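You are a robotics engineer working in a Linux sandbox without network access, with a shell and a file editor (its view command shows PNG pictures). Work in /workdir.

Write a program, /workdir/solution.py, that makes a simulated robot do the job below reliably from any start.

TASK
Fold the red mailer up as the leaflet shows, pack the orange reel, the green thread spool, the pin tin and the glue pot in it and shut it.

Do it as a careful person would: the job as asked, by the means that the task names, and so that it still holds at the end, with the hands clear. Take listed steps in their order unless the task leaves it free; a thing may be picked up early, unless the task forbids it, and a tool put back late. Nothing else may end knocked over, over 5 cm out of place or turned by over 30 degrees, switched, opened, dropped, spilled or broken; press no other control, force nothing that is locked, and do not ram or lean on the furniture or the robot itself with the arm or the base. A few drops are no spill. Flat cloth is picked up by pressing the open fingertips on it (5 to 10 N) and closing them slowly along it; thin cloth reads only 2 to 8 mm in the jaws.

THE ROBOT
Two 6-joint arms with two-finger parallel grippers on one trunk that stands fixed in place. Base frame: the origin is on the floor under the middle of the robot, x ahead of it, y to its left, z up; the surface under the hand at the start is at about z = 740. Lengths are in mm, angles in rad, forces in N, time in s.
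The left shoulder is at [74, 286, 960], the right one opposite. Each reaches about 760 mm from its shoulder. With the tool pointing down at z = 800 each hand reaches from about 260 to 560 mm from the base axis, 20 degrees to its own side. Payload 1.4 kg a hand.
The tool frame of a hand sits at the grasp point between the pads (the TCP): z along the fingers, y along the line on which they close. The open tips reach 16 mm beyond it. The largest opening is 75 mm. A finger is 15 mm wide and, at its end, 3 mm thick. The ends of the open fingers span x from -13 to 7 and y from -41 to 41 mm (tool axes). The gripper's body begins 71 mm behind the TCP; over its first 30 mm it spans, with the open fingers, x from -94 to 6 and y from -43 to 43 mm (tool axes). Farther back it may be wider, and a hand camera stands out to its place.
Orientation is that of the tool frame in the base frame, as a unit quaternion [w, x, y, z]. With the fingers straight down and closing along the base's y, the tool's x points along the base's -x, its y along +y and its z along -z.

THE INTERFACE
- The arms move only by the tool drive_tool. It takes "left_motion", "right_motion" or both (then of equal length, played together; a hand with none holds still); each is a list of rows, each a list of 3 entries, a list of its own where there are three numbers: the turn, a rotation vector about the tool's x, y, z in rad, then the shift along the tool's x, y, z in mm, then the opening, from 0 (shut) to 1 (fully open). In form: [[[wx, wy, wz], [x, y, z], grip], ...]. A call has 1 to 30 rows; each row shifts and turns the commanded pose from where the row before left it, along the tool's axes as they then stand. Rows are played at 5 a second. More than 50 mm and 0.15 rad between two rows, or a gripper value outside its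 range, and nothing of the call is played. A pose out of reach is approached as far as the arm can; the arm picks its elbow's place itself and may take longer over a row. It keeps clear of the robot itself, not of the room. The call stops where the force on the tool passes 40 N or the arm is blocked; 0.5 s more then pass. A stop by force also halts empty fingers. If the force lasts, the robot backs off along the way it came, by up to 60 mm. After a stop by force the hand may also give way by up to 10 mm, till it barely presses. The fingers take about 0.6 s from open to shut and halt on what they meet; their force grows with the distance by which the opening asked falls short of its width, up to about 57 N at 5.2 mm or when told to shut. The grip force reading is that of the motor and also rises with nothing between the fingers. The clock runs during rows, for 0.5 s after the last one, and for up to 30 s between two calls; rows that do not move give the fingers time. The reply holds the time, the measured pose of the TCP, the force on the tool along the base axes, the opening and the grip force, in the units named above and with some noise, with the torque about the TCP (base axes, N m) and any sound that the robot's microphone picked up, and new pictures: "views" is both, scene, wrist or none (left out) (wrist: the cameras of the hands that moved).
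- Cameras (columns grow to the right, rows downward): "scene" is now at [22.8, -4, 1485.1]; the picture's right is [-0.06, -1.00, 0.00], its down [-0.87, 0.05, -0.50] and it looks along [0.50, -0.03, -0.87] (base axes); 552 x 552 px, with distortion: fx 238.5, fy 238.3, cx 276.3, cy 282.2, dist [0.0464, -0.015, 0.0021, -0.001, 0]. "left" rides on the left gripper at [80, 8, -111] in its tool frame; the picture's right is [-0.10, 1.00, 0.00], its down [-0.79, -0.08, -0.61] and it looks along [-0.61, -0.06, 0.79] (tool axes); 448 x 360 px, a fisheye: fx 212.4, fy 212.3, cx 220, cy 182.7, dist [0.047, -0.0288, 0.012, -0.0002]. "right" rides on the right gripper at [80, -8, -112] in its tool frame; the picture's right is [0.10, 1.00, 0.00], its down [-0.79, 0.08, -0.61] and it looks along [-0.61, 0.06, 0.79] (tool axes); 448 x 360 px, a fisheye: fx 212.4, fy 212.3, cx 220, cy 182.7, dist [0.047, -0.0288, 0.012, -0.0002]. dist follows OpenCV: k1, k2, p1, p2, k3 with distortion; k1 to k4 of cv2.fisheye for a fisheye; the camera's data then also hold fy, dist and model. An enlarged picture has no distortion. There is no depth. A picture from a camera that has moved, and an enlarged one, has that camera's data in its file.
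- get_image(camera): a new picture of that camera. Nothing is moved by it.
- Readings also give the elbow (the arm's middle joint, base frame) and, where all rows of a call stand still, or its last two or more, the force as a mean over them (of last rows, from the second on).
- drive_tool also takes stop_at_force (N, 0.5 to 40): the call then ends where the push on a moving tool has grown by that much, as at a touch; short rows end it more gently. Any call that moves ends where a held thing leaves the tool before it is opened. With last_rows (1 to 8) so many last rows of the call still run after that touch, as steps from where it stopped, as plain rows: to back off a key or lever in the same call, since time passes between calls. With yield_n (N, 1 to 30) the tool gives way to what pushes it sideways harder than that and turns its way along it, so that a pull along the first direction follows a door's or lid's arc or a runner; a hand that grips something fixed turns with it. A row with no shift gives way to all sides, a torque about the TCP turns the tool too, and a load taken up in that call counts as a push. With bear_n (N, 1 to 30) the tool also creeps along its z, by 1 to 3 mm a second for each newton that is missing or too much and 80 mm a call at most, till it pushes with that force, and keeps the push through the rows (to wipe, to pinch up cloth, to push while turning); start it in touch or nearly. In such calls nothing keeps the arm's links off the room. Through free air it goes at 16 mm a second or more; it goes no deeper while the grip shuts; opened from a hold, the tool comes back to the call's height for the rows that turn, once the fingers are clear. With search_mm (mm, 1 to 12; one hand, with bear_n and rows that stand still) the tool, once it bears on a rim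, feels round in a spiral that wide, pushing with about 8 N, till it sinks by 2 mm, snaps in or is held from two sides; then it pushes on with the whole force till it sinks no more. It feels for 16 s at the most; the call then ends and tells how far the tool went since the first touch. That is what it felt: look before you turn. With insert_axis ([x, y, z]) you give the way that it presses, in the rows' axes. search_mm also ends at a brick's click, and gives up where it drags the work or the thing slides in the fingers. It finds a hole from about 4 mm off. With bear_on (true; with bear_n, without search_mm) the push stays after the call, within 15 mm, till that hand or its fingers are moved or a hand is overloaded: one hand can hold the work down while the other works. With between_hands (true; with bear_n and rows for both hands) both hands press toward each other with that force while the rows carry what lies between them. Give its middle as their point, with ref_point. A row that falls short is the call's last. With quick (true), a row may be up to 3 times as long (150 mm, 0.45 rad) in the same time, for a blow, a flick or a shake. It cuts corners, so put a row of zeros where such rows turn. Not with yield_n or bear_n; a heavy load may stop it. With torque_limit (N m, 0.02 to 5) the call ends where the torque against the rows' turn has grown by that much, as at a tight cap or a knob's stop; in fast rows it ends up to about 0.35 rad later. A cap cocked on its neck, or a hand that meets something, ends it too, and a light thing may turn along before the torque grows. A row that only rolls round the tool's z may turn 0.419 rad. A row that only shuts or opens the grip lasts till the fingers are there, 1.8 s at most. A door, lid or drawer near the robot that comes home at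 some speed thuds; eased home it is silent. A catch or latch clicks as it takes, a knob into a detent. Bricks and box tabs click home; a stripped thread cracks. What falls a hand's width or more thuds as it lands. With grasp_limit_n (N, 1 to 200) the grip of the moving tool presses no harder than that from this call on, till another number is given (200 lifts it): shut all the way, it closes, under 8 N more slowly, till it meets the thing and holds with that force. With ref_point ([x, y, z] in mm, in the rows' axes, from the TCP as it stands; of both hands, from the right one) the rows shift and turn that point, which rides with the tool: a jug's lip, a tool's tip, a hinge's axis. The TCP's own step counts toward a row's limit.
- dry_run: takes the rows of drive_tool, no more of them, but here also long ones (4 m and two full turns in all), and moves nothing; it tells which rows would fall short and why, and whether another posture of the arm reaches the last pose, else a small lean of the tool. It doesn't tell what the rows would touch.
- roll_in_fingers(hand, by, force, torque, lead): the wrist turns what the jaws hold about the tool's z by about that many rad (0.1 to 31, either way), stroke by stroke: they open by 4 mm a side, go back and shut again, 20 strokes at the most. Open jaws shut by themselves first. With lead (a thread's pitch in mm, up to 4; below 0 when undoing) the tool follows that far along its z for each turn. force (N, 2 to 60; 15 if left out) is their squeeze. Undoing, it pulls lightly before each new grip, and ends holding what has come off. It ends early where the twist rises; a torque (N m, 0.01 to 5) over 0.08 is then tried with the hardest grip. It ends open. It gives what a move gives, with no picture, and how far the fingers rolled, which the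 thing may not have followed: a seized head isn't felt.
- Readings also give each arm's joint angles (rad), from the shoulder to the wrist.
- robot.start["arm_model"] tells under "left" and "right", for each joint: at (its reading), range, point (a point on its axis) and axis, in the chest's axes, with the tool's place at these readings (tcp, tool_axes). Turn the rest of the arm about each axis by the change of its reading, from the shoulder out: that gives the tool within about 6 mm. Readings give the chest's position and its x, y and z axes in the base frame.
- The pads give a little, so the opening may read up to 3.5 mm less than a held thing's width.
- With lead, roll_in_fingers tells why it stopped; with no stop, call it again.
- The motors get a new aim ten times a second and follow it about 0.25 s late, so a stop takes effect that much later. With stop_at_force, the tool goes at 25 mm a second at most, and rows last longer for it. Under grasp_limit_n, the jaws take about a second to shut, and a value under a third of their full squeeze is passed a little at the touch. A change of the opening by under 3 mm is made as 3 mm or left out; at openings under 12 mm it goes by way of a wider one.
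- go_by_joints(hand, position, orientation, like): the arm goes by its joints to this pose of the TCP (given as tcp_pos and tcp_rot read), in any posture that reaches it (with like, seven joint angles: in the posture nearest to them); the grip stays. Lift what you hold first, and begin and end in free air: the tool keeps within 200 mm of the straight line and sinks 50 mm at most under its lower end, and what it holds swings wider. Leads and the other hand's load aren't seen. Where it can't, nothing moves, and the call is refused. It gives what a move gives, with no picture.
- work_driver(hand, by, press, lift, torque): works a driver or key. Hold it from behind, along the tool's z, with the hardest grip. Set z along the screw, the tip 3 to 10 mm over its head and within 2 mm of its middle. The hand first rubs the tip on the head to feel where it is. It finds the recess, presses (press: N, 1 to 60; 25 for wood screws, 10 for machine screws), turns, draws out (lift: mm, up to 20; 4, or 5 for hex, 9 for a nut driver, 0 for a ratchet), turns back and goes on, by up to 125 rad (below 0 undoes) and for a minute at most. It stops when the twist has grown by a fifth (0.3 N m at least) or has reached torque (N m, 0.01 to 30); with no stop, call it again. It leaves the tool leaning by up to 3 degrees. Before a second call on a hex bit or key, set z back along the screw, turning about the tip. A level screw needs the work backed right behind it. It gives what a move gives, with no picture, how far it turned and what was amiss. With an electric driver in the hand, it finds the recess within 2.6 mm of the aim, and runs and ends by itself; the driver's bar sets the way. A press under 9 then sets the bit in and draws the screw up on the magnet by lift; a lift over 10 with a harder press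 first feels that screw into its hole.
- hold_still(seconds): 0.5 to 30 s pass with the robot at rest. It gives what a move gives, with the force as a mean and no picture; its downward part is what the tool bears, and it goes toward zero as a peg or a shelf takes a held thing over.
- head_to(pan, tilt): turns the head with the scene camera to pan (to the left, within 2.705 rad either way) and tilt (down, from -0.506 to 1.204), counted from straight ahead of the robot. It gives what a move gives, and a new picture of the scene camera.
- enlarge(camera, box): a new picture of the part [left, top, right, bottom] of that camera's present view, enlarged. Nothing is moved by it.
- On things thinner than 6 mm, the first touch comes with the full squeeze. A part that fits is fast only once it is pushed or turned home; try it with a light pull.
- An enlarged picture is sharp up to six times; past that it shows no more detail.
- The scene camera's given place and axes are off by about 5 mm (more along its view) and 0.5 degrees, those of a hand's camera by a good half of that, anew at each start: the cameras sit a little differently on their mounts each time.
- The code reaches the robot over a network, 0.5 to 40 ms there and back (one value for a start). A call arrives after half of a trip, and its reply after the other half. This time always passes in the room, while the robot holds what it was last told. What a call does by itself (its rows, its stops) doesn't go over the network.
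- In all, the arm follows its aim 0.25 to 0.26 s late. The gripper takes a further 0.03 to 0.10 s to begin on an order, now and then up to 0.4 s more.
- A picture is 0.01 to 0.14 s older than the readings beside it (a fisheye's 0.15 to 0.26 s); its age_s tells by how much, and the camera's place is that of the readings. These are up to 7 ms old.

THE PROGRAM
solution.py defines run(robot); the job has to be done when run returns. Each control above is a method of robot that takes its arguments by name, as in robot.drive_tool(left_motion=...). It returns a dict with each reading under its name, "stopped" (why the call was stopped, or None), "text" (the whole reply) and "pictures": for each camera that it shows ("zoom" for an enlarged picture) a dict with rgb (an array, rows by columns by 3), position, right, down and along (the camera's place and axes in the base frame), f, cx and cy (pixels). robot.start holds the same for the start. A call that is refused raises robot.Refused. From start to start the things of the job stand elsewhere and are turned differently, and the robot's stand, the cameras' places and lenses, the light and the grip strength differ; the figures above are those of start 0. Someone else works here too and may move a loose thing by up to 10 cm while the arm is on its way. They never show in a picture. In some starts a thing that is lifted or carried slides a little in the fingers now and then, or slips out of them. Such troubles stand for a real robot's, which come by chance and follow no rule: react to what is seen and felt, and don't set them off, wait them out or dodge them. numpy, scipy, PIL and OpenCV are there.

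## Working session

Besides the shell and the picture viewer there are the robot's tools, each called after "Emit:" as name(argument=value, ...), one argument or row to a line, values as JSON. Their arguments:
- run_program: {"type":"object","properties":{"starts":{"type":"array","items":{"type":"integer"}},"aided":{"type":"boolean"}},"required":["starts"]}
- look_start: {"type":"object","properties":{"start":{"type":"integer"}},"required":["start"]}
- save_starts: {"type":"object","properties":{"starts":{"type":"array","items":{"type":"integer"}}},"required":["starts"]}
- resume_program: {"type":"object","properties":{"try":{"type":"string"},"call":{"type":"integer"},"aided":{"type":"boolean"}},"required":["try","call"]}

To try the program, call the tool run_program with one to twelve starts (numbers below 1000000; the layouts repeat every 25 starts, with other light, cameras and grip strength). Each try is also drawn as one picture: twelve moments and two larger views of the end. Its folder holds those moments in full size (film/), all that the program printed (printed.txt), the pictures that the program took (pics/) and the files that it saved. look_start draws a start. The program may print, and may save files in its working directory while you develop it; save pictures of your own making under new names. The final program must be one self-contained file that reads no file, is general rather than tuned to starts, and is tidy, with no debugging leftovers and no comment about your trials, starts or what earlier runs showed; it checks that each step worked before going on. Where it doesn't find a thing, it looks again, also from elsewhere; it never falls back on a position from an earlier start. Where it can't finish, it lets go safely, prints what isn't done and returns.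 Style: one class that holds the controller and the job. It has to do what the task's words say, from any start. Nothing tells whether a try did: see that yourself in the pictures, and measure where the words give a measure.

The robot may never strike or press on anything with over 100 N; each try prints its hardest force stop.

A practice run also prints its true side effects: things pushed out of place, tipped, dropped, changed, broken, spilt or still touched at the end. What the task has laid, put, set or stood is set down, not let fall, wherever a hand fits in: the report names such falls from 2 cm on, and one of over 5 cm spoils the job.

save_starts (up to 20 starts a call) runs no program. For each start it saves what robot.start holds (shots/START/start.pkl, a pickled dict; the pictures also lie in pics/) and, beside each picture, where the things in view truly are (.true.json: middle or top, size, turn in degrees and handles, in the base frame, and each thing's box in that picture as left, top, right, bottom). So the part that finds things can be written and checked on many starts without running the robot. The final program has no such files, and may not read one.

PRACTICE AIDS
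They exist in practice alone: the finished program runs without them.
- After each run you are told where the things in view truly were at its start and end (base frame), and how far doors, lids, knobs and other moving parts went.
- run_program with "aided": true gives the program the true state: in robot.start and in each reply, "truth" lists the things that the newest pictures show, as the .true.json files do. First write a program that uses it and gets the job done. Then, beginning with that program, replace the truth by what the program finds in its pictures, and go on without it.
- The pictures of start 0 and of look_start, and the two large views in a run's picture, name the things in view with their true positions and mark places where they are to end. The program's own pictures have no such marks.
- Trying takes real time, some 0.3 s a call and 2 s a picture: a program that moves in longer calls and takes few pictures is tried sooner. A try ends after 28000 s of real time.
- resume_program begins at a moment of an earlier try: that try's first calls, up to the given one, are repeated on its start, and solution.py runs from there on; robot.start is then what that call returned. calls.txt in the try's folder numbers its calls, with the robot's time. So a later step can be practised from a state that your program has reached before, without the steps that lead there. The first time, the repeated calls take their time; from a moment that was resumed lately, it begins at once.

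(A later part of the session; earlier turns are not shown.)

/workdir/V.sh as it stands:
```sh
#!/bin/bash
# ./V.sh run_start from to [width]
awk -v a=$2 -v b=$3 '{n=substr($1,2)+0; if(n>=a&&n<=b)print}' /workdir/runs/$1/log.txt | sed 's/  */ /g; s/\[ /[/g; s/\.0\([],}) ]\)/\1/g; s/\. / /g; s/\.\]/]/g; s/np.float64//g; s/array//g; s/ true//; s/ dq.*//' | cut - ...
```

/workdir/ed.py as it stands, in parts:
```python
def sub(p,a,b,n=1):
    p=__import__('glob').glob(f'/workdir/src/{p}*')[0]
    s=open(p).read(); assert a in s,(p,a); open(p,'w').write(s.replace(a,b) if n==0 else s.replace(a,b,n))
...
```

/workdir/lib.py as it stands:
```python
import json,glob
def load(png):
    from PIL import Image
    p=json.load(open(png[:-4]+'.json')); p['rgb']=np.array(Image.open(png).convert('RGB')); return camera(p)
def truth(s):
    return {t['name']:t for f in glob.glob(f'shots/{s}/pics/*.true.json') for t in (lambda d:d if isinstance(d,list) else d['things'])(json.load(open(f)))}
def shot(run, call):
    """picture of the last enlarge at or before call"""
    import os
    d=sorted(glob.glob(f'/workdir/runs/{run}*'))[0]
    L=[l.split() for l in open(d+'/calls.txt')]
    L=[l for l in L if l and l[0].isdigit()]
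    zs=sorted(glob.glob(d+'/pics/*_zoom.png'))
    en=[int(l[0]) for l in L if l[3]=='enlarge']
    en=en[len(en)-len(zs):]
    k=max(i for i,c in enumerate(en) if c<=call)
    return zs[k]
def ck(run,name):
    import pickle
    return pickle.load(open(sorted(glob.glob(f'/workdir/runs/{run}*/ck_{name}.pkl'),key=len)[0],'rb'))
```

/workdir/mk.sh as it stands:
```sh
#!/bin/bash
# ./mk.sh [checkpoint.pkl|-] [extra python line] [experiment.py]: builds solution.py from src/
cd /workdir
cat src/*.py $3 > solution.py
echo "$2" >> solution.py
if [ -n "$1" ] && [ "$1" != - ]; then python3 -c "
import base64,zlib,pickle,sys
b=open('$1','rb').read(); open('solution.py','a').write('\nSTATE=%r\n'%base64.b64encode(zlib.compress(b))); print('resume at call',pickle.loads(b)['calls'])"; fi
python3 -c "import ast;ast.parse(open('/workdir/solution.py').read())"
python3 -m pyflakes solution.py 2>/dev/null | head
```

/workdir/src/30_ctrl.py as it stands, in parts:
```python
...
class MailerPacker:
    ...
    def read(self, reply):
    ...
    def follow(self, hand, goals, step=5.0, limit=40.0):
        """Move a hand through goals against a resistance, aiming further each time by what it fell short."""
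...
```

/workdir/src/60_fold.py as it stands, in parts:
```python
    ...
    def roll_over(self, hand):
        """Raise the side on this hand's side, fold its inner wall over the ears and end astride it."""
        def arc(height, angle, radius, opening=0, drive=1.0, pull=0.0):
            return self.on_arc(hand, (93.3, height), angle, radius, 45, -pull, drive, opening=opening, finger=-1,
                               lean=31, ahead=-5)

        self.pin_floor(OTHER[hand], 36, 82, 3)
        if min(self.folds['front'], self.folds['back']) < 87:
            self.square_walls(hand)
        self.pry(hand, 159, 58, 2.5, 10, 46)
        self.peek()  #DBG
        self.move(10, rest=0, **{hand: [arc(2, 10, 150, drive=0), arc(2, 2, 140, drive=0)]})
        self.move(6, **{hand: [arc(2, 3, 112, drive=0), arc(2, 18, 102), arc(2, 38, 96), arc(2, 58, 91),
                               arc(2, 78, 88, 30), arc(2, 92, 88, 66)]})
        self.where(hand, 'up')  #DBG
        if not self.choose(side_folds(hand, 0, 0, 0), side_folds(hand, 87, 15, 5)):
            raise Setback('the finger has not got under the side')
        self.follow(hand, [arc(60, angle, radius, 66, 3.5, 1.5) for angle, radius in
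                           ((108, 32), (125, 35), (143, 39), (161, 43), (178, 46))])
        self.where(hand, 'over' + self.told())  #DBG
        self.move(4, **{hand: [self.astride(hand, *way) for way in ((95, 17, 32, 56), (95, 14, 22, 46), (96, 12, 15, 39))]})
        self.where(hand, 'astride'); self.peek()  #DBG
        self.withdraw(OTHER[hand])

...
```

```bash
cd /workdir && cat src/30_ctrl.py src/40_see.py
```

```text
class Setback(Exception):
    """A step did not go as planned."""


class MailerPacker:
    """Controller for the two soft arms, and the job itself."""

    def __init__(self, robot):
        self.robot = robot
        self.calls = 0  #DBG
        self.truth = {}  #DBG
        self.logfile = open('log.txt', 'w')  #DBG
        self.arms = {hand: SimpleNamespace(model=arm_model(hand, np.zeros(18)), way=np.zeros(6), adrift=True)
                     for hand in HANDS}
        self.heard = ''
        self.load = None
        self.read(robot.start)
        for hand, arm in self.arms.items():
            arm.command = arm.read
            self.take_over(hand)
        self.pose = np.zeros(3)
        self.folds = dict(FLAT)
        self.head_error = np.zeros(6)
        self.head = None
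        self.items = [SimpleNamespace(**item, place=None, yaw=0.0, hand=None) for item in ITEMS]

    # ---------------------------------------------------------------- talking to the robot

    def log(self, *words):  #DBG
        print(f'#{self.calls}', *words, file=self.logfile, flush=True)  #DBG

    def read(self, reply):
        self.reply = reply
        for hand, arm in self.arms.items():
            if hand + '_tcp_pos' in reply:
                w, x, y, z = reply[hand + '_tcp_rot']
                arm.read = np.array(reply[hand + '_tcp_pos']), Rotation.from_quat([x, y, z, w]).as_matrix()
                arm.q = np.delete(reply[hand + '_joint angles'], 2)
                arm.force = np.array(reply[hand + '_contact_force'])
                arm.width = reply[hand + '_opening']
        for t in reply.get('truth') or []: self.truth[t['name']] = t  #DBG
        extra = [l for l in reply['text'].split('\n') if l.strip() and not l.startswith(('left_', 'right_', 'chest', 'head pan', 'clock', 'left joints allow', 'right joints allow', 'stops so far'))]  #DBG
        if self.calls and (extra or reply.get('stopped')) and 'left_tcp_pos' in reply and 'cx and cy' not in reply['text']: self.log('!!', ' | '.join(extra)[:170])  #DBG
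        return reply

    def call(self, name, **arguments):
        self.calls += 1  #DBG
        try:
            return self.read(getattr(self.robot, name)(**arguments))
        except self.robot.Refused as refusal:
            for hand in HANDS:
                self.cast_off(hand)
            raise Setback(str(refusal)) from refusal

    def true_pose(self, hand):
        arm = self.arms[hand]
        return true_pose(hand, arm.model, arm.q, arm.way, torques(hand, arm.q)[0])

    def fingertip(self, hand, finger=0):
        tcp, tool = self.true_pose(hand)
        return tcp + tool @ [0, finger * self.arms[hand].width / 2, TIP]

    def take_over(self, hand):
        """Plan on from where the arm is read to be."""
        arm = self.arms[hand]
        arm.goal = stop(self.fingertip(hand), self.true_pose(hand)[1], arm.width if arm.width > 3 else 0)
        arm.turning_point = self.posture(hand, arm.goal)[0]

    def cast_off(self, hand):
        """Note that the robot no longer has the command that was reckoned for this hand."""
        self.arms[hand].command, self.arms[hand].adrift = self.arms[hand].read, True
        self.take_over(hand)

    # ---------------------------------------------------------------- moving

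    def posture(self, hand, goal):
        """True joint angles at a goal, and by how much they keep within their ranges."""
        model = self.arms[hand].model
        return joints_for(hand, model.seat.T @ (tcp_of(goal) - model.shift), model.seat.T @ goal.tool)

    def command_for(self, hand, goal):
        """The pose to command so that the tool truly gets to the goal and pushes as the goal asks."""
        arm = self.arms[hand]
        q, margin = self.posture(hand, goal)
        self.worst = min(getattr(self, 'worst', 1), margin)  #DBG
        moved = np.abs(q - arm.turning_point) > 0.002
        arm.way = np.where(moved, np.sign(q - arm.turning_point), arm.way)
        arm.turning_point = np.where(moved, q, arm.turning_point)
        weight, load = torques(hand, q, goal.push)
        tcp, tool = chain(hand, q + load / STIFFNESS)[:2]
        load /= max(1, np.linalg.norm(tcp - tcp_of(goal)) / 115, np.linalg.norm(between(tool, goal.tool)) / 0.4)
        lag = (BACKLASH + FRICTION + LOAD_FRICTION * np.abs(weight - load)) * arm.way
        q = q - arm.model.zero - DROOP + lag + load / STIFFNESS - FLEX * (weight - load)
        arm.asked = np.clip(q, JOINT_MIN + 0.01, JOINT_MAX - 0.01)
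        return chain(hand, arm.asked)[:2]

    def rows_for(self, paths):
        """Rows that take each hand through its goals, and for each row the number of its goal."""
        rows, numbers = {hand: [] for hand in paths}, []
        for number, goals in enumerate(zip(*paths.values())):
            aims = {hand: self.command_for(hand, goal) for hand, goal in zip(paths, goals)}
            parts = 1 + int(max(max(np.linalg.norm(aim[0] - self.arms[hand].command[0]) / 49,
                                    np.linalg.norm(between(self.arms[hand].command[1], aim[1])) / 0.148)
                                for hand, aim in aims.items()))
            numbers += [number] * parts
            for hand, goal in zip(paths, goals):
                arm = self.arms[hand]
                (place, tool), aim = arm.command, aims[hand]
                twist, shift = between(tool, aim[1]) / parts, (aim[0] - place) / parts
                for _ in range(parts):
                    rows[hand].append([twist.round(9).tolist(), (tool.T @ shift).round(7).tolist(), goal.opening / OPEN])
                    tool = tool @ turn(twist)
                arm.command, arm.goal = aim, goal
        return rows, numbers

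    def play(self, paths, rest=1, **options):
        """Send each hand through its goals, one row a goal. Card that slips from between the fingers is no mishap."""
        self.worst = 1  #DBG
        rows, numbers = self.rows_for(paths)
        if self.worst < 0: self.log('!! margin', list(paths), round(self.worst, 2))  #DBG
        for hand_rows in rows.values():
            hand_rows += [[[0.0] * 3, [0.0] * 3, hand_rows[-1][2]]] * rest
        for first in range(0, len(hand_rows), 30):
            reply = self.call('drive_tool', **{hand + '_motion': rows[hand][first:first + 30] for hand in rows},
                              **options)
            self.heard += reply['text']
            shortfall = max(map(float, re.findall(r'short by ([\d.]+) mm', reply['text'])), default=-1)
            if reply['stopped'] or shortfall > 8:
                break
            for hand in paths:
                self.arms[hand].adrift |= shortfall >= 0
        else:
            return
        idle = {hand: arm.goal for hand, arm in self.arms.items()}
        for hand in HANDS if reply['stopped'] else paths:
            self.cast_off(hand)
        if self.load or 'left the tool' not in (reply['stopped'] or ''):
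            raise Setback(reply['stopped'] or 'a hand fell short of its way')
        row = first + int(re.search(r'stopped in row (\d+)', reply['text']).group(1))
        number = numbers[min(row, len(numbers) - 1)]
        self.move(4, rest=0, **{**idle, **{hand: path[number] for hand, path in paths.items()}})
        self.play({hand: path[number:] for hand, path in paths.items()}, rest, **options)

    def move(self, step=20.0, rest=1, **ways):
        """Move hands in straight lines through waypoints, in step with each other; step is in mm a row."""
        ways = {hand: [self.arms[hand].goal] + (way if isinstance(way, list) else [way])
                for hand, way in ways.items()}
        paths = {hand: [] for hand in ways}
        for index in range(1, max(map(len, ways.values()))):
            legs = {hand: (way[min(index - 1, len(way) - 1)], way[min(index, len(way) - 1)])
                    for hand, way in ways.items()}
            length = max(max(np.linalg.norm(blend(first, second, 0).point - second.point),
                             120 * np.linalg.norm(between(first.tool, second.tool)),
                             2.5 * np.linalg.norm(second.push - first.push),
                             0.5 * abs(second.opening - first.opening)) for first, second in legs.values())
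            count = max(1, int(np.ceil(length / step)))
            for hand, leg in legs.items():
                paths[hand] += [blend(*leg, (row + 1) / count) for row in range(count)]
        self.play(paths, rest)

    def swing(self, rest=1, **goals):
        """Move hands to goals along straight lines in joint space; for free air."""
        ends = {hand: [self.posture(hand, goal)[0] for goal in (self.arms[hand].goal, goals[hand])] for hand in goals}
        count = 1 + int(max(np.abs((last - first) * [13, 13, 13, 9, 9, 8]).max() for first, last in ends.values()))
        paths = {hand: [] for hand in goals}
        for hand, (first, last) in ends.items():
            model = self.arms[hand].model
            for row in range(1, count):
                tcp, tool = chain(hand, first + (last - first) * row / count)[:2]
                paths[hand].append(stop(model.seat @ (tcp + TIP * tool[:, 2]) + model.shift, model.seat @ tool,
                                        goals[hand].opening))
            paths[hand].append(goals[hand])
        self.play(paths, rest)
        for hand, goal in goals.items():
            if rest and np.linalg.norm(self.fingertip(hand, goal.finger) - goal.point) > 9: self.where(hand, '!! astray')  #DBG
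            if self.arms[hand].adrift or rest and np.linalg.norm(self.fingertip(hand, goal.finger) - goal.point) > 9:
                self.anchor(hand, goal)

    def follow(self, hand, goals, step=5.0, limit=40.0):
        """Move a hand through goals against a resistance, aiming further each time by what it fell short."""
        lead = np.zeros(3)
        for goal in goals:
            self.move(step, **{hand: self.altered(goal, lead, push=goal.push)})
            short = goal.point - self.fingertip(hand, goal.finger)
            if getattr(self, 'verbose', 0): self.log('  follow', spin(self.pose[2]).T @ -short, 'lead', spin(self.pose[2]).T @ lead, self.told())  #DBG
            lead = lead + 0.5 * short
            lead /= max(1, np.linalg.norm(lead) / limit)

    def grip(self, hand, opening, limit=200):
        """Open or close the jaws while the arm stands still; they squeeze no harder than the limit from now on."""
        goal = self.arms[hand].goal
        self.play({hand: [stop(tcp_of(goal) + TIP * goal.tool[:, 2], goal.tool, opening, goal.push)]},
                  grasp_limit_n=limit)

    def anchor(self, hand, goal):
        """Tie the reckoned command to the robot's own again, at a goal in free air."""
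        arm = self.arms[hand]
        arm.command, arm.goal, arm.adrift = self.command_for(hand, goal), goal, False
        x, y, z, w = Rotation.from_matrix(arm.command[1]).as_quat().tolist()
        self.call('go_by_joints', hand=hand, position=arm.command[0].tolist(), orientation=[w, x, y, z])

    def parked(self, hand):
        return stop([290, 520 * SIDE[hand], TABLE + 190], pointing(45 * SIDE[hand], 0))

    # ---------------------------------------------------------------- seeing

    def at(self, point):
        """A point of the box frame in the base frame."""
        return on_table(self.pose, point)

    def overview(self):
        self.head = camera(self.call('get_image', camera='scene')['pictures']['scene'])
        return colours(nudged(self.head, self.head_error))

    def close_up(self, points, margin=20):
        """An enlarged picture from the head that takes in these points."""
        pixels = project(nudged(self.head, self.head_error), points)
        half = min(np.ptp(pixels, axis=0).max() / 2 + margin, 270)
        middle = np.clip((pixels.min(0) + pixels.max(0)) / 2, half, len(self.head.rgb) - half)
        box = [int(value) for value in (*(middle - half), *(middle + half))]
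        picture = self.call('enlarge', camera='scene', box=box)['pictures']['zoom']
        return colours(nudged(camera(picture), self.head_error))

    def find_mailer(self):
        """Find the mailer anywhere on the table."""
        view = self.overview()
        grid = table_grid((480, 0), (420, 700), 4, CARD)
        _, labels, stats, _ = cv2.connectedComponentsWithStats(laid_on(grid, view, view.card))
        if stats[1:, cv2.CC_STAT_AREA].max(initial=0) < 800:
            raise Setback('the mailer is not to be seen')
        middle = grid[labels == 1 + stats[1:, cv2.CC_STAT_AREA].argmax()].mean(0)
        poses = [np.r_[(middle - spin(yaw) @ MIDDLE)[:2], yaw] for yaw in range(-180, 180, 3)]
        self.pose = max(poses, key=lambda pose: (silhouette(view, pose, self.folds) * (view.card - 0.5)).sum())

    def align_head(self):
        """Correct the head camera so that its last picture shows the flat blank where it is known to lie."""
        change, count, share = fit_rim(lambda trial: (nudged(self.view, trial), self.pose, FLAT),
                                       np.array([8, 8, 8, 0.01, 0.01, 0.01]), (20, 10, 6, 4, 3))
        self.head_error = self.head_error + change
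        self.log('head', self.head_error[:3], np.degrees(self.head_error[3:]), count, round(share, 2))  #DBG
        if count < 120 or share < 0.85:
            raise Setback('the blank does not show clearly from the head')

    def fit_mailer(self, view, loose):
        """Fit the mailer's pose, and the folds of the loose panels within their given ranges, to a view.

        Tells which share of the mailer the view then belies.
        """
        evidence = cv2.resize(view.card.astype('f4') - view.bare, None, fx=0.25, fy=0.25, interpolation=cv2.INTER_AREA)
        ranges = np.array([50, 50, 25, *loose.values()], float)

        def state(change):
            folds = {**self.folds, **{name: self.folds[name] + part for name, part in zip(loose, change[3:])}}
            return self.pose + change[:3], folds

        def overlap(change):
            return (silhouette(view, *state(change), 0.25) * evidence).sum() - 10 * ((change / ranges) ** 2).sum()

        rough = np.zeros(len(ranges))
        for size in (1.0, 1.0, 0.4, 0.4, 0.15):
            for step in np.diag(ranges) * size / 5:
                rough = max((rough + count * step for count in range(-5, 6)), key=overlap)
        fine, count, share = fit_rim(lambda change: (view, *state(rough + change)), ranges / 5, (10, 6, 4, 3))
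        self.pose, self.folds = state(rough + fine)
        self.pose[2] = wrap(self.pose[2])
        self.view = view
        mask = silhouette(view, self.pose, self.folds) > 0
        belied = (view.bare[mask].sum() + 1) / ((view.card | view.bare)[mask].sum() + 1)
        self.log('survey', self.pose, {k: round(float(self.folds[k])) for k in loose}, count, round(share, 2), round(belied, 3), self.told(loose))  #DBG
        return belied

    def survey(self, loose=None):
        """Look where the mailer is now and how far the loose panels are folded; search for it if it is gone."""
        for look in range(4):
            before = self.pose
            belied = self.fit_mailer(self.close_up(np.vstack(corners(self.pose, self.folds)), 30), loose or {})
            if belied < 0.3 and not off_by(self.pose, before, (30, 30, 12)):
                return
            if belied >= 0.3 and look < 3:
                self.find_mailer()
        raise Setback('the mailer cannot be made out')

    def choose(self, *guesses):
        """Take on that one of several guesses at some folds which a new picture bears out best; tells its number."""
        states = [{**self.folds, **guess} for guess in guesses]
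        view = self.close_up(np.vstack([face for folds in states for face in corners(self.pose, folds)]), 30)
        evidence = view.card.astype('f4') - view.bare
        best = np.argmax([(silhouette(view, self.pose, folds) * evidence).sum() for folds in states])
        self.log('choose', best, [int((silhouette(view, self.pose, folds) * evidence).sum()) for folds in states], self.told())  #DBG
        self.folds = states[best]
        return best

    def gauge(self, name, least, most):
        """Measure one fold in the last view of the mailer."""
        self.folds[name], pale = fold_angle(self.view, self.pose, self.folds, name, np.arange(least, most, 1.5))
        self.log('gauge', name, self.folds[name], round(pale, 2))  #DBG
        return self.folds[name]

    def make_sure(self, tolerance=(9, 9, 4)):
        """Make sure that the mailer still lies where the hands are heading for."""
        before = self.pose
        self.survey()
        if off_by(self.pose, before, tolerance):
            raise Setback('the mailer has moved')

    def told(self, names=()):  #DBG
        m = self.truth.get('red mailer')  #DBG
        return '' if not m else f"| true {m['centre'][:2]} {m['yaw']} t{m['tilt']} " + ' '.join(f"{''.join(w[0] + ('' if w[0] not in 'fl' else w[1]) for w in t['name'].split()[2:])}={t['now']:.0f}" for t in self.reply.get('truth') or [] if 'now' in t and abs(t['now']) > 1.5 and not any(w in t['name'] for w in getattr(self, 'mute', ())))  #DBG

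    # ---------------------------------------------------------------- calibrating

    def viewpoint(self, hand, place, heading, tilt):
        """A goal at this place and lean, rolled so that the hand's camera sees the blank."""
        def merit(goal):
            sight = self.at([0, 50, 0]) - goal.point - goal.tool @ [80, 0, -127]
            return goal.tool @ [-0.45, 0, 0.89] @ sight / np.linalg.norm(sight) - 9 * (self.posture(hand, goal)[1] < 0.2)

        return max((stop(place, pointing(heading, tilt, roll)) for roll in range(-180, 180, 10)), key=merit)

    def hand_view(self, hand, picture=None):
        """A picture from a hand, with its camera where it truly is."""
        arm = self.arms[hand]
        view = on_hand(camera(picture or self.call('get_image', camera=hand)['pictures'][hand]), arm.read, arm.model)
        tcp, tool = self.true_pose(hand)
        return colours(placed(view, tcp + tool @ view.place, tool @ view.axes))

    def sight_fingertips(self, hand):
        """The rays along which the hand's camera sees its open fingertips, in the tool frame as it is given."""
        picture = self.call('enlarge', camera=hand, box=[140, 110, 300, 240])['pictures']['zoom']
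        view = on_hand(camera(picture), self.arms[hand].read, arm_model(hand, np.zeros(18)))
        apexes = [find_apex(view, project(view, APEX * [1, finger, 1])) for finger in (1, -1)]
        if all(apex is not None for apex in apexes):
            return view.place, ray(view, apexes) / np.linalg.norm(ray(view, apexes), axis=1, keepdims=True)

    def sight_blank(self, hand):
        """Where the hand's camera is, going by the blank in its picture."""
        arm = self.arms[hand]
        picture = self.call('get_image', camera=hand)['pictures'][hand]
        view = self.hand_view(hand, picture)
        change, count, share = fit_rim(lambda trial: (nudged(view, trial), self.pose, FLAT),
                                       np.array([15, 15, 15, 0.1, 0.1, 0.1]), (36, 26, 16, 10, 6, 4, 3))
        if share < 0.95 or count < 120: self.log('sight', hand, change[:3], np.degrees(change[3:]), count, round(share, 2))  #DBG
        if count > 80 and share > 0.85 and np.linalg.norm(change[:3]) < 45:
            seen = nudged(view, change)
            return SimpleNamespace(q=arm.q, way=arm.way, weight=torques(hand, arm.q)[0], read=arm.read,
                                   given=camera(picture), place=seen.place, axes=seen.axes)

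    def fit_arms(self, sights, tips):
        """Fit both arms, their cameras' mounts and the blank's pose to what the hands have seen."""
        spread = np.r_[ARM_SPREAD, ARM_SPREAD, 8, 8, 0.7]
        pivot = self.at([0, 0, 0])

        def misfit(figures):
            parts, blank = [figures / spread], spin(figures[38])
            for hand, own in zip(HANDS, np.split(figures[:36], 2)):
                model = arm_model(hand, own)
                for place, rays in tips[hand]:
                    offsets = APEX * [[1, 1, 1], [1, -1, 1]] - place - model.mount_shift
                    parts.append(np.cross(offsets, rays @ model.mount_turn.T).ravel() / 0.25)
                for sight in sights[hand]:
                    tcp, tool = true_pose(hand, model, sight.q, sight.way, sight.weight)
                    mount = on_hand(sight.given, sight.read, model)
                    seen_tool = blank @ sight.axes @ mount.axes.T
                    seen_tcp = pivot + blank @ (sight.place - pivot) + [*figures[36:38], 0] - seen_tool @ mount.place
                    parts += [seen_tcp - tcp, 200 * between(tool, seen_tool)]
            return np.concatenate(parts)

        result = least_squares(misfit, np.zeros(39), loss='soft_l1', f_scale=2, x_scale=spread, max_nfev=12)
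        for hand, own in zip(HANDS, np.split(result.x[:36], 2)):
            self.arms[hand].model = arm_model(hand, own)
            self.take_over(hand)
        self.figures = result.x  #DBG
        return result.x[36:], np.sqrt(np.mean(result.fun[39:] ** 2))

    def calibrate(self):
        """Find the flat blank, and learn the errors of both arms and of all cameras from pictures of it."""
        self.call('head_to', pan=0, tilt=1.0)
        self.stand_back()
        self.find_mailer()
        self.survey()
        self.align_head()
        sights, tips = {hand: [] for hand in HANDS}, {hand: [] for hand in HANDS}
        for hand in HANDS:
            side, earlier = SIDE[hand], []
            for index, (x, y, z, heading, tilt) in enumerate(VIEWPOINTS):
                place = [x, side * y + 0.5 * self.pose[1], TABLE + z]
                self.swing(rest=2, **{hand: self.viewpoint(hand, place, side * heading, tilt)})
                sights[hand] += filter(None, [self.sight_blank(hand)])
                for seen in [] if tips[hand] else filter(None, [self.sight_fingertips(hand)]):
                    tips[hand] = [tip for other in earlier if np.abs(seen[1] - other[1]).max() < 0.004
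                                  for tip in (seen, other)]
                    earlier.append(seen)
                if index in (0, 2) and sights[hand]:
                    self.fit_arms(sights, tips)
            self.swing(**{hand: self.parked(hand)})
        if min(map(len, sights.values())) < 5 or not all(tips.values()):
            raise Setback('the hands see too little of the blank')
        before = self.pose
        self.make_sure((1.5, 1.5, 1))
        correction, error = self.fit_arms(sights, tips)
        self.pose = before + correction
        for k in (0, 18): self.log('arm', np.degrees(self.figures[k:k + 6]), self.figures[k + 6:k + 9], np.degrees(self.figures[k + 9:k + 12]), self.figures[k + 12:k + 15])  #DBG
        self.log('calibrated', self.pose, 'error', round(error, 2))  #DBG
        self.align_head()
        if error > 2:
            raise Setback('the pictures from the hands do not agree')
```

```bash
cd /workdir && cat src/50_blank.py src/99_run.py src/80_shut.py
```

```text
    # ---------------------------------------------------------------- placing the hands

    def reaching(self, hand, point, least_tilt, **options):
        """A waypoint with the hand leaning away from its shoulder, no more than its reach calls for."""
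        heading = np.degrees(np.arctan2(point[1] - 300 * SIDE[hand], point[0] - 60))
        for tilt in range(least_tilt, 56, 2):
            goal = stop(point, pointing(heading, tilt), **options)
            if self.posture(hand, goal)[1] > 0.1:
                break
        return goal

    @staticmethod
    def altered(goal, shift=(0, 0, 0), **changes):
        return stop(**{**vars(goal), 'point': goal.point + shift, 'push': (0, 0, 0), **changes})

    def drawn_back(self, goal, by):
        return self.altered(goal, [0, 0, 25] - by * goal.tool[:, 2])

    def land(self, over=100, check=True, **goals):
        """Bring hands down on their goals, fingers first, gently, and let them push as the goals ask."""
        self.swing(rest=0, **{hand: self.drawn_back(goal, over) for hand, goal in goals.items()})
        self.move(15, rest=0, **{hand: self.altered(goal, (0, 0, 12)) for hand, goal in goals.items()})
        if check:
            self.make_sure()
        self.move(4, **{hand: [self.altered(goal), goal] for hand, goal in goals.items()})

    def rise(self, *hands, by=100):
        """Ease off and draw hands back, up and out of the work."""
        self.move(10, rest=0, **{hand: self.altered(self.arms[hand].goal, (0, 0, 6)) for hand in hands})
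        self.move(22, rest=0, **{hand: self.drawn_back(self.arms[hand].goal, by) for hand in hands})

    def stand_back(self, *hands):
        self.swing(**{hand: self.parked(hand) for hand in hands or HANDS})

    def aside(self, hand, goal):
        """A waypoint level with a goal, but out at the hand's own side of the mailer."""
        return self.altered(goal, (0, SIDE[hand] * max(0, 230 + SIDE[hand] * (self.pose[1] - goal.point[1])), 0))

    def withdraw(self, hand):
        """Take a hand out of the box and stand back with it."""
        self.rise(hand, by=80)
        self.move(rest=0, **{hand: self.aside(hand, self.arms[hand].goal)})
        self.stand_back(hand)

    def retreat(self):
        """After a setback: set down what is held, let go and stand back with both hands."""
        for hand in HANDS * 3:
            arm = self.arms[hand]
            try:
                if self.load and self.load.hand == hand:
                    self.put_back()
                if np.linalg.norm(self.fingertip(hand) - self.parked(hand).point) > 30:
                    if arm.width > 1:
                        self.grip(hand, min(arm.width + 25, OPEN))
                    self.withdraw(hand)
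            except Setback:
                self.log('!! in retreat')  #DBG
                continue

    def where(self, hand, tag=''):  #DBG
        a = self.arms[hand]; B = spin(self.pose[2]).T; p = self.fingertip(hand, a.goal.finger)  #DBG
        self.log(tag, hand[0], B @ (p - self.at([0, 0, 0])), 'e', B @ (p - a.goal.point), 'F', B @ a.force, 'w', a.width, *(['dq', np.round(1000 * (a.q - a.asked)).astype(int)] if np.linalg.norm(p - a.goal.point) > 9 else []))  #DBG

    def checkpoint(self, name):  #DBG
        state = {k: v for k, v in vars(self).items() if k not in ('robot', 'logfile', 'view', 'reply', 'trace')}  #DBG
        state['head'] = SimpleNamespace(**{**vars(self.head), 'rgb': np.zeros((len(self.head.rgb), 1, 1), 'u1')})  #DBG
        pickle.dump(state, open(f'ck_{name}.pkl', 'wb'))  #DBG

    def restore(self):  #DBG
        import base64, zlib  #DBG
        vars(self).update(pickle.loads(zlib.decompress(base64.b64decode(STATE)))); self.read(self.robot.start); [setattr(a, 'adrift', False) for a in self.arms.values() if not hasattr(a, 'adrift')]  #DBG

    def peek(self, tag=''):  #DBG
        self.close_up(np.vstack(corners(self.pose, self.folds)), 10); self.log(tag, self.told())  #DBG

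    # ---------------------------------------------------------------- sliding the flat blank

    def rub(self, press=3.0, **ways):
        """Slide fingertips over the table through goals, aiming further each time by what they fell short."""
        leads = {hand: np.zeros(3) for hand in ways}
        for goals in zip(*ways.values()):
            aims = {}
            for hand, goal in zip(ways, goals):
                way = (goal.point - self.fingertip(hand, goal.finger)) * [1, 1, 0]
                aims[hand] = self.altered(goal, leads[hand], push=0.8 * press * way / (np.linalg.norm(way) + 3) - [0, 0, press])
            self.move(10, **aims)
            for hand, goal in zip(ways, goals):
                lead = leads[hand] + 0.6 * (goal.point - self.fingertip(hand, goal.finger)) * [1, 1, 0]
                leads[hand] = lead / max(1, np.linalg.norm(lead) / 30)

    def caging(self, cage, poses):
        """The hands' waypoints in a cage's notches, for as many of the blank's poses as suit the arms, and their ease."""
        ways, ease = {hand: [] for hand in HANDS}, 1.0
        seats = cage[:, 0] + 4 * (cage[::-1, 0] - cage[:, 0]) / np.linalg.norm(cage[0, 0] - cage[1, 0])
        for pose in poses:
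            goals = [self.reaching(hand, on_table(pose, seat), 10, opening=0) for hand, seat in zip(HANDS, seats)]
            margin = min(min(self.posture(hand, goal)[1], -goal.tool[2, 2] - 0.7,
                             (goal.point[0] - self.table_edge) / 250) for hand, goal in zip(HANDS, goals))
            if margin < 0.1 or goals[0].point[1] - goals[1].point[1] < 165:
                break
            ease = min(ease, margin, (goals[0].point[1] - goals[1].point[1]) / 1000)
            for hand, goal in zip(HANDS, goals):
                ways[hand].append(goal)
        return ways, ease

    def slide_blank(self):
        """Slide and turn the flat blank to where it is creased, in strokes, caged between a fingertip of each hand."""
        failed, cage, planned = [], None, self.pose
        for stroke in range(7):
            self.survey()
            if not off_by(self.pose, LID_RIGHT, np.multiply((16, 22, 5), 1 + stroke / 6)):
                return
            if off_by(self.pose, planned, (10, 10, 4)):
                failed.append(id(cage))
            poses = slide_way(self.pose, LID_RIGHT)
            ways, ease, cage = max(((*self.caging(cage, poses), cage) for cage in CAGES),
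                                   key=lambda plan: max(len(plan[0]['left']) - 1, 0) / 9 ** failed.count(id(plan[2]))
                                   + plan[1] / 1000)
            count = len(ways['left'])
            self.log('cage', cage[:, 0, :2].tolist(), count, len(poses), ease, poses[count - 1])  #DBG
            if count < 2:
                break
            self.land(**{hand: self.altered(ways[hand][0], on_table(poses[0], notch[1]) - ways[hand][0].point, push=(0, 0, -3))
                         for hand, notch in zip(HANDS, cage)})
            self.rub(**{hand: way + 2 * way[-1:] for hand, way in ways.items()})
            self.pose = planned = poses[count - 1]
            self.peek()  #DBG
            self.move(6, rest=0, **{hand: self.altered(ways[hand][-1], self.at(notch[1]) - ways[hand][-1].point)
                                    for hand, notch in zip(HANDS, cage)})
            self.rise(*HANDS)
            self.stand_back()
        raise Setback('the blank does not come into place')

    # ---------------------------------------------------------------- the job

    def achieve(self, act, check):
        """Take a step till it has worked, standing back after each setback. A step without a check checks itself."""
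        for _ in range(4):
            try:
                try:
                    act()
                    if not check:
                        return True
                except Setback as setback:
                    print('Setback:', setback)
                    self.log('== SETBACK', setback); self.peek('==')  #DBG
                    self.retreat()
                if check and check():
                    return True
                self.log('== failed', self.told())  #DBG
            except Setback as setback:
                print('Setback:', setback)
                self.log('== SETBACK2', setback)  #DBG
                self.retreat()
            if globals().get('ONCE') or any(12 < self.folds['outer', s] < 85 for s in (1, -1)): break  #DBG
        return False

    def steps(self):
        """The steps of the job: what each does, how, and how it is checked."""
        steps = [('finding the mailer', self.calibrate, None),
                 ('making room for it', self.clear_lane, None),
                 ('creasing the tuck flap', self.lift_flap, self.flap_is_up),
                 ('raising the front and back walls', self.raise_walls, self.walls_are_up)]
        for what, act, check in (('turning in the {} ears', self.turn_ears, self.ears_are_in),
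                                 ('rolling the {} side', self.roll_side, self.side_is_fast),
                                 ('folding the {} wing', self.turn_wing, self.wing_is_in)):
            steps += [(what.format(hand), partial(act, hand), partial(check, hand)) for hand in HANDS[::-1]]
        steps += [(f'packing the {item.name}', partial(self.pack, item), None) for item in self.items]
        return steps + [('shutting the lid', self.shut, self.is_shut)]

    def run(self):
        steps = self.steps()
        names = 'cal lane flap walls ears1 ears side1 sides wing1 wings tin reel pot spool shut'.split()  #DBG
        for index, (_, act, check) in enumerate(steps):
            if hasattr(self, 'stage') and index <= names.index(self.stage): continue  #DBG
            if not self.achieve(act, check):
                print('Not done:', ', '.join(step[0] for step in steps[index:]))
                return
            self.stage = names[index]; self.log('==', self.stage, self.told()); self.checkpoint(self.stage)  #DBG
            if self.stage == globals().get('LAST'): return  #DBG
        print('The mailer is folded, packed and shut.')


def run(robot):
    if 'STATE' in globals(): j = MailerPacker(robot); j.restore(); return j.run()  #DBG
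    MailerPacker(robot).run()

    # ---------------------------------------------------------------- shutting

    def on_cover(self, panel, lid, flap, distance):
        """A point (ahead, up) of the lid's or the flap's outer face, that far past their crease; its inward normal."""
        axes, origin = panel_frames([0, 0, 0], {**self.folds, 'back': 90, 'lid': lid, 'flap': flap})[panel]
        return (axes @ [0, 225.2 + distance, -2] + origin - [0, 0, TABLE])[1:], axes[1:, 2]

    def at_cover(self, point, tilt, opening, push, finger=-1, out=0):
        """A waypoint for the right hand's lower (-1) or upper (1) fingertip, coming from the front."""
        return self.beside('right', out, point[1], tilt, opening, finger, ahead=point[0], roll=-90, veer=62,
                           forward=push[0], lift=push[1])

    def backstop(self, out=0, ahead=64, force=0.0):
        """A waypoint for the left hand behind the back wall."""
        return self.beside('left', out, 40, 55 - out / 12, ahead=ahead, veer=out / 7 - 5, forward=-force)

    def tuck_flap(self):
        """Fold the flap and swing the lid down with one fingertip, till the flap is in behind the front wall."""
        def on_edge(lid, flap, press=0.0, off=0.0):
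            tilt = 80 - max(lid, ajar)
            cos, sin = np.cos(np.radians(tilt + 3)), np.sin(np.radians(tilt + 3))
            point = self.on_cover('flap', max(lid, ajar), flap, 52.8)[0] + [13 * sin - off * cos, 13 * cos + off * sin - 1.6]
            return self.at_cover(point, tilt, 62, [press * cos, -press * sin])

        def on_face(lid, flap, opening=62, drive=0.0):
            point, normal = self.on_cover('flap', max(lid, ajar), flap, 37)
            return self.at_cover(point, 81 - 1.04 * max(lid, ajar), opening,
                                 (3.8 + drive / 3) * normal + drive * normal[::-1] * [1, -1])

        def astride(lid, flap):
            (lower, inward), (upper, down) = self.on_cover('flap', lid, flap, 37), self.on_cover('lid', lid, flap, -22)
            level, rise = (upper - lower) * [1.13, 1]
            return self.at_cover(lower, np.degrees(np.arctan2(rise, level)), np.hypot(level, rise),
                                 4.6 * inward + 2.6 * down)

        self.swing(rest=0, left=self.backstop(150, 80))
        self.move(rest=0, left=self.backstop(0, 73))
        self.follow('left', [self.backstop(0, ahead) for ahead in (69, 66, 64)])
        self.where('left', 'stop' + self.told())  #DBG
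        ajar, flap = min(self.folds['lid'] + self.folds['back'] - 90, 46), self.folds['flap']
        self.swing(rest=0, right=self.aside('right', on_edge(ajar, flap, off=40)))
        self.move(rest=0, right=on_edge(ajar, flap, off=40))
        self.follow('right', [on_edge(ajar, flap, off=14), on_edge(ajar, flap, off=8)])
        self.move(4, right=[on_edge(ajar, flap + 2, 2)] + [on_edge(lid, fold, 3.5) for lid, fold in
                                                           ((0, 42), (1, 58), (3, 76)) if fold > flap + 5])
        self.where('right', 'edge' + self.told())  #DBG
        lead, shift = np.zeros(3), np.zeros(3)
        for goal in ([on_face(lid, 82) for lid in (10, 22, 34)]
                     + [on_face(43, 86), on_face(44, 100, 56, 0.8), on_face(44, 114, 47, 1.6)]
                     + [astride(51, 115), astride(58, 114), astride(64, 112), astride(71, 108)]):
            force = max(0, goal.push[0] - 1.2)
            self.move(5, right=self.altered(goal, lead + shift, push=goal.push), left=self.backstop(force=force))
            shift = np.maximum(self.fingertip('left') - self.backstop().point, 0) * [1, 0, 0]
            lead = np.clip(lead + 0.5 * (goal.point + shift - self.fingertip('right', goal.finger)), -12, 12)
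            self.where('right', f'{goal.opening:.0f}' + self.told())  #DBG
        self.peek()  #DBG

    def press_lid(self):
        """Swing the lower finger clear of the front wall and press the lid home under the upper one."""
        def on_lid(lid, press):
            point, normal = self.on_cover('lid', lid, 90, -22)
            return self.at_cover(point, 36, 64, press * normal, 1, -12)

        self.move(4, right=on_lid(72, 3), left=self.altered(self.arms['left'].goal, (4, 0, 0)))
        self.where('right', self.told())  #DBG
        self.move(3, right=[on_lid(80, 3.5), on_lid(88, 4), on_lid(90, 9)])
        self.where('right', self.told())  #DBG
        self.move(4, rest=0, right=[on_lid(90, 0), self.altered(on_lid(90, 0), (-5, 0, 25))])
        self.move(15, rest=0, right=self.altered(on_lid(90, 0), (-10, -200, 90)),
                  left=[self.backstop(0, 73), self.backstop(170, 74)])
        self.stand_back()

    def shut(self):
        """Shut the lid, with its wings inside the side walls and its flap inside the front wall."""
        if self.folds['lid'] < 20:
            self.carry()
            self.survey({'lid': 10, 'flap': 20})
        self.tuck_flap()
        self.press_lid()
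        self.folds.update(lid=90, flap=90)

    def is_shut(self):
        """Look from above and from the side how far the lid and its flap are folded."""
        self.survey({'lid': 50})
        pose = self.pose
        self.swing(rest=2, right=self.beside('right', 160, 95, 45, OPEN, ahead=45, veer=0))
        self.fit_mailer(self.hand_view('right'), {'lid': 50, 'flap': 45})
        self.pose = pose
        self.stand_back('right')
        return self.folds['lid'] > 84
```

```bash
cd /workdir && cat ed.py && cat > /tmp/e1.py <<'EOF'
exec(open('/workdir/ed.py').read())
sub('60', """arc(2, 38, 96), arc(2, 58, 91),
                               arc(2, 78, 88, 30), arc(2, 92, 88, 66)]})""", """arc(2, 38, 94), arc(2, 58, 85),
                               arc(2, 76, 76, 30), arc(2, 87, 72, 66)]})""")
sub('60', """        self.follow(hand, [arc(60, angle, radius, 66, 3.5, 1.5) for angle, radius in
                           ((108, 32), (125, 35), (143, 39), (161, 43), (178, 46))])
""", """        self.verbose = 1  #DBG
        self.follow(hand, [arc(60, angle, radius, 66, drive, 0.4 * drive) for angle, radius, drive in
                           ((75, 13, 2), (95, 13, 5), (115, 14, 7), (135, 18, 7), (150, 27, 5), (165, 38, 4), (178, 46, 3.5))])
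        self.verbose = 0  #DBG
""")
EOF
python3 /tmp/e1.py && ./mk.sh runs/080_start114/ck_ears.pkl "LAST='side1'; ONCE=1"
```

```text
def sub(p,a,b,n=1):
    p=__import__('glob').glob(f'/workdir/src/{p}*')[0]
    s=open(p).read(); assert a in s,(p,a); open(p,'w').write(s.replace(a,b) if n==0 else s.replace(a,b,n))
def between(p,a,b,new):
    p=__import__('glob').glob(f'/workdir/src/{p}*')[0]
    s=open(p).read(); i=s.index(a); k=s.index(b,i) if b else len(s); open(p,'w').write(s[:i]+new+s[k:])
resume at call 354
```

Emit:
resume_program(
  try="080_start114",
  call=354,
  aided=true,
)

```text
start 114: the program ran to its end; ended at 707 s after 62 calls; force stops 0; side effects: none; picture: runs/081_start114/film.png
truly, at the start (base frame, mm): red mailer middle [386.0, -66.0, 741.0], turned -84.0 degrees; orange reel middle [506.0, 219.0, 748.0], turned -11.0 degrees; red mailer inside top [390.0, -66.0, 743.0], turned -84.0 degrees; green thread spool middle [349.0, 288.0, 753.0], turned -95.0 degrees; pin tin middle [556.0, -287.0, 748.0], turned -102.0 degrees; glue pot middle [337.0, -383.0, 753.0], turned -166.0 degrees; red mailer right front ear middle [314.0, -189.0, 741.0], turned to -0.0 degrees (shut 90.0, open 0.0); red mailer right wall top middle [402.0, -221.0, 741.0], turned to 0.0 degrees (shut 90.0, open 0.0); red mailer right outer wall middle [399.0, -188.0, 741.0], turned to -0.0 degrees (shut 90.0, open 0.0); red mailer right inner wall middle [406.0, -253.0, 741.0], turned to 0.0 degrees (shut 90.0, open 0.0); red mailer front wall middle [301.0, -75.0, 741.0], turned to 0.0 degrees (shut 90.0, open 0.0); red mailer right back ear middle [482.0, -171.0, 741.0], turned to 0.0 degrees (shut 90.0, open 0.0); red mailer left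 inner wall middle [366.0, 121.0, 741.0], turned to 0.0 degrees (shut 90.0, open 0.0); red mailer left wall top middle [369.0, 89.0, 741.0], turned to 0.0 degrees (shut 90.0, open 0.0); red mailer left front ear middle [289.0, 39.0, 741.0], turned to -0.0 degrees (shut 90.0, open 0.0); red mailer left outer wall middle [373.0, 56.0, 741.0], turned to -0.0 degrees (shut 90.0, open 0.0)
truly, at the end (base frame, mm): red mailer middle [368.0, -150.0, 741.0], turned -88.0 degrees; orange reel middle [513.0, 359.0, 748.0], turned 4.0 degrees; red mailer inside top [372.0, -150.0, 743.0], turned -88.0 degrees; green thread spool middle [408.0, 345.0, 753.0], turned -50.0 degrees; pin tin middle [513.0, -419.0, 748.0], turned -87.0 degrees; glue pot middle [408.0, -400.0, 753.0], turned -106.0 degrees; red mailer right wall top middle [373.0, -278.0, 791.0], turned to 57.5 degrees (shut 90.0, open 0.0); red mailer right inner wall middle [372.0, -251.0, 806.0], turned to 47.2 degrees (shut 90.0, open 0.0); red mailer right lid wing middle [447.0, -250.0, 855.0], turned to 0.3 degrees (shut 90.0, open 0.0); red mailer right outer wall middle [372.0, -261.0, 765.0], turned to 51.6 degrees (shut 90.0, open 0.0); red mailer right front ear middle [340.0, -241.0, 769.0], turned to 88.7 degrees (shut 90.0, open 0.0); red mailer right back ear middle [408.0, -240.0, 773.0], turned to 86.0 degrees (shut 90.0, open 0.0); red mailer tuck flap middle [447.0, -147.0, 933.0], turned to 20.1 degrees (shut 90.0, open 0.0); red mailer front wall middle [312.0, -152.0, 771.0], turned to 90.7 degrees (shut 90.0, open 0.0); red mailer lid middle [443.0, -147.0, 854.0], turned to -0.4 degrees (shut 90.0, open 0.0); red mailer back wall middle [429.0, -147.0, 771.0], turned to 80.8 degrees (shut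 90.0, open 0.0)
truly, parts that move: red mailer right front ear turns from 90 (shut) to 0 (open) degrees: -0 at the start, -45.5 to 164.7 on the way, 88.7 at the end; red mailer right wall top turns from 90 (shut) to 0 (open) degrees: 0 at the start, -0.8 to 98.2 on the way, 57.5 at the end; red mailer right outer wall turns from 90 (shut) to 0 (open) degrees: -0 at the start, -0.1 to 90.5 on the way, 51.6 at the end; red mailer right inner wall turns from 90 (shut) to 0 (open) degrees: 0 at the start, 0 to 86.6 on the way, 47.2 at the end; red mailer front wall turns from 90 (shut) to 0 (open) degrees: 0 at the start, 0 to 152.6 on the way, 90.7 at the end; red mailer right back ear turns from 90 (shut) to 0 (open) degrees: 0 at the start, -60.8 to 163.9 on the way, 86 at the end; red mailer left inner wall turns from 90 (shut) to 0 (open) degrees: 0 at the start, 0 to 0.2 on the way, 0.1 at the end; red mailer left wall top turns from 90 (shut) to 0 (open) degrees: 0 at the start, -0.1 to 0.2 on the way, -0.1 at the end
Setback: 1.000888888888889 is not a number from 0 to 1
Not done: rolling the right side, rolling the left side, folding the right wing, folding the left wing, packing the pin tin, packing the orange reel, packing the glue pot, packing the green thread spool, shutting the lid
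```

```bash
cd /workdir && ./V.sh 081_start114 25 70 240; ./V.sh 081_start114 375 420 240
```

```text
#381 pry 13 54.9| [410, 0] -90 t0 riw=7 rwt=6 lefre=90 frw=91 lebe=85 bw=90 rbe=86 r [212.5 0 14.5] e [-1.3 0 0.8] F [11 0.4 -2.6] w 24.8
#382 pry 27 54.9| [410, 0] -90 t0 riw=13 lefre=90 rwt=13 frw=91 lebe=85 bw=90 rbe=86 rfre=89 r [207.9 -0.2 27 ] e [-1.4 -0.2 0.4] F [9.3 0.6 -1.4] w 24.8
#383 pry 40 55.6| [410, 0] -90 t0 riw=24 lefre=90 frw=91 lebe=85 rwt=15 bw=90 rbe=86 rfre=89 r [201.3 -0.2 38 ] e [-0.5 -0.2 -0 ] F [8.7 -1.1 -0.7] w 24.4
#384 pry 55 55.5| [410, 0] -90 t0 riw=42 lefre=90 frw=91 lebe=85 bw=90 rwt=12 rbe=86 rfre=89 r [190.8 -0.3 47.5] e [-1.6 -0.3 0.5] F [7.5 -1.2 2.1] w 24.4
#386 | [410, 0] -90 t0 riw=18 lefre=90 frw=91 lebe=85 bw=90
#389 up r [96.1 -2.3 76.8] e [-1 2.7 2.9] F [2.1 1.2 5.6] w 65.9
#390 choose 1 [13983, 19478] | [410, 0] -90 t0 rwt=4 row=88 rfre=89 riw=24 lefre=90 rbe=89 frw=91 lebe=85 bw=89
#391 follow [-2.5 3 4.9] lead [0 0 0] | [410, 0] -90 t0 rwt=4 row=90 rfre=90 riw=23 lefre=90 rbe=90 frw=91 lebe=85 bw=89
#392 follow [-2.3 2.3 5.5] lead [1.2 -1.5 -2.5] | [410, 0] -90 t0 rwt=9 row=90 rfre=90 riw=27 lefre=90 rbe=90 frw=91 lebe=85 bw=89
#393 follow [-2.6 1.9 5 ] lead [2.4 -2.7 -5.2] | [410, 0] -90 t0 rwt=15 row=90 rfre=90 riw=34 rbe=90 lefre=90 frw=91 lebe=85 bw=89
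#394 follow [0.2 1.4 0.7] lead [3.7 -3.6 -7.7] | [410, 0] -90 t0 rwt=31 row=90 rfre=90 riw=35 rbe=90 lefre=90 frw=91 lebe=85 bw=89
#395 follow [-6.1 -2.5 1 ] lead [3.6 -4.3 -8.1] | [410, 0] -90 t0 rwt=39 row=90 rfre=90 riw=39 rbe=90 lefre=90 frw=91 lebe=85 bw=89
#396 follow [3.7 -2.6 -8.2] lead [6.7 -3.1 -8.5] | [410, 0] -90 t0 rwt=59 row=90 rfre=90 riw=41 rbe=90 lefre=90 frw=91 lebe=85 bw=89
#397 follow [4.2 -3.4 -8.6] lead [4.8 -1.8 -4.5] | [410, 0] -90 t0 rfre=90 row=90 rwt=70 riw=38 rbe=90 lefre=90 frw=91 lebe=85 bw=89
#397 over| [410, 0] -90 t0 rfre=90 row=90 rwt=70 riw=38 rbe=90 lefre=90 frw=91 lebe=85 bw=89 r [51.5 -8.4 53.1] e [-0.6 -1.6 -4.1] F [2.6 -2 5.7] w 65.9
#398 astride r [95.1 -5.8 11.3] e [-0.9 -0.8 -0.7] F [4.5 -4.2 3.9] w 37.0
#399 | [411, 0] -90 t0 riw=50 rfre=90 row=89 rwt=98 rbe=90 lefre=90 frw=91 lebe=85 bw=89
#405 !! stopped in row 2 (right hand): the held thing left the tool; the commanded pose is now the measured one
#406 == SETBACK 1.000888888888889 is not a number from 0 to 1
#407 == | [417, 5] -89 t0 riw=83 row=89 rfre=90 rwt=81 rbe=89 frw=91 bw=89 lefre=89
#414 choose 3 [-22654, -19093, -15321, -13664] | [368, -150] -88 t0 rwt=58 riw=47 row=52 rfre=89 rbe=86 tfl=20 frw=91 bw=81
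#415 survey [368.9 -150.7 -88 ] {('outer', 1): 61, ('top', 1): 1, ('inner', 1): 0} 177 0.74 0.068 | [368, -150] -88 t0 rwt=58 riw=47 row=52 rfre=89 rbe=86 tfl=20 frw=91 bw=81
#416 survey [369.1 -151 -88 ] {('outer', 1): 58, ('top', 1): 30, ('inner', 1): 25} 248 0.8 0.056 | [368, -150] -88 t0 rwt=58 riw=47 row=52 rfre=89 rbe=86 tfl=20 frw=91 bw=81
#416 == failed | [368, -150] -88 t0 rwt=58 riw=47 row=52 rfre=89 rbe=86 tfl=20 frw=91 bw=81
```

```bash
cd /workdir && tail -22 runs/081_start114/calls.txt | cut -c1-260; ls runs/081_start114/film | head -20; cat M.py
```

```text
394 672.4 s drive_tool
395 673.7 s drive_tool
396 675.0 s drive_tool
397 676.4 s drive_tool
398 681.1 s drive_tool
399 681.1 s enlarge
400 682.9 s drive_tool
401 684.5 s drive_tool
402 687.0 s drive_tool
403 690.6 s drive_tool
404 694.3 s drive_tool
405 695.9 s drive_tool
406 696.0 s enlarge
407 697.0 s drive_tool
408 697.7 s drive_tool
409 699.3 s drive_tool
410 701.4 s drive_tool
411 705.4 s drive_tool
412 706.2 s go_by_joints
413 706.2 s enlarge
414 706.3 s enlarge
415 706.8 s enlarge
00_0s.png
01_24s.png
02_65s.png
03_89s.png
04_130s.png
05_167s.png
06_236s.png
07_295s.png
08_414s.png
09_516s.png
10_669s.png
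11_707s.png
import sys,glob,json
from PIL import Image
exec(open('/workdir/lib.py').read())
# M.py cols size run:call ...
cols,size=int(sys.argv[1]),int(sys.argv[2]); A=sys.argv[3:]
W=Image.new('RGB',(cols*size,((len(A)-1)//cols+1)*size))
for i,a in enumerate(A):
    r,c=a.split(':'); im=Image.open(shot(r,int(c))).convert('RGB'); im.thumbnail((size,size)) if im.size[0]>size else None
    im=im.resize((size,int(size*im.size[1]/im.size[0]))).point(lambda v:255*(v/255)**0.7)
    W.paste(im,(i%cols*size,i//cols*size))
W.save('/workdir/pics/m1.png')
```

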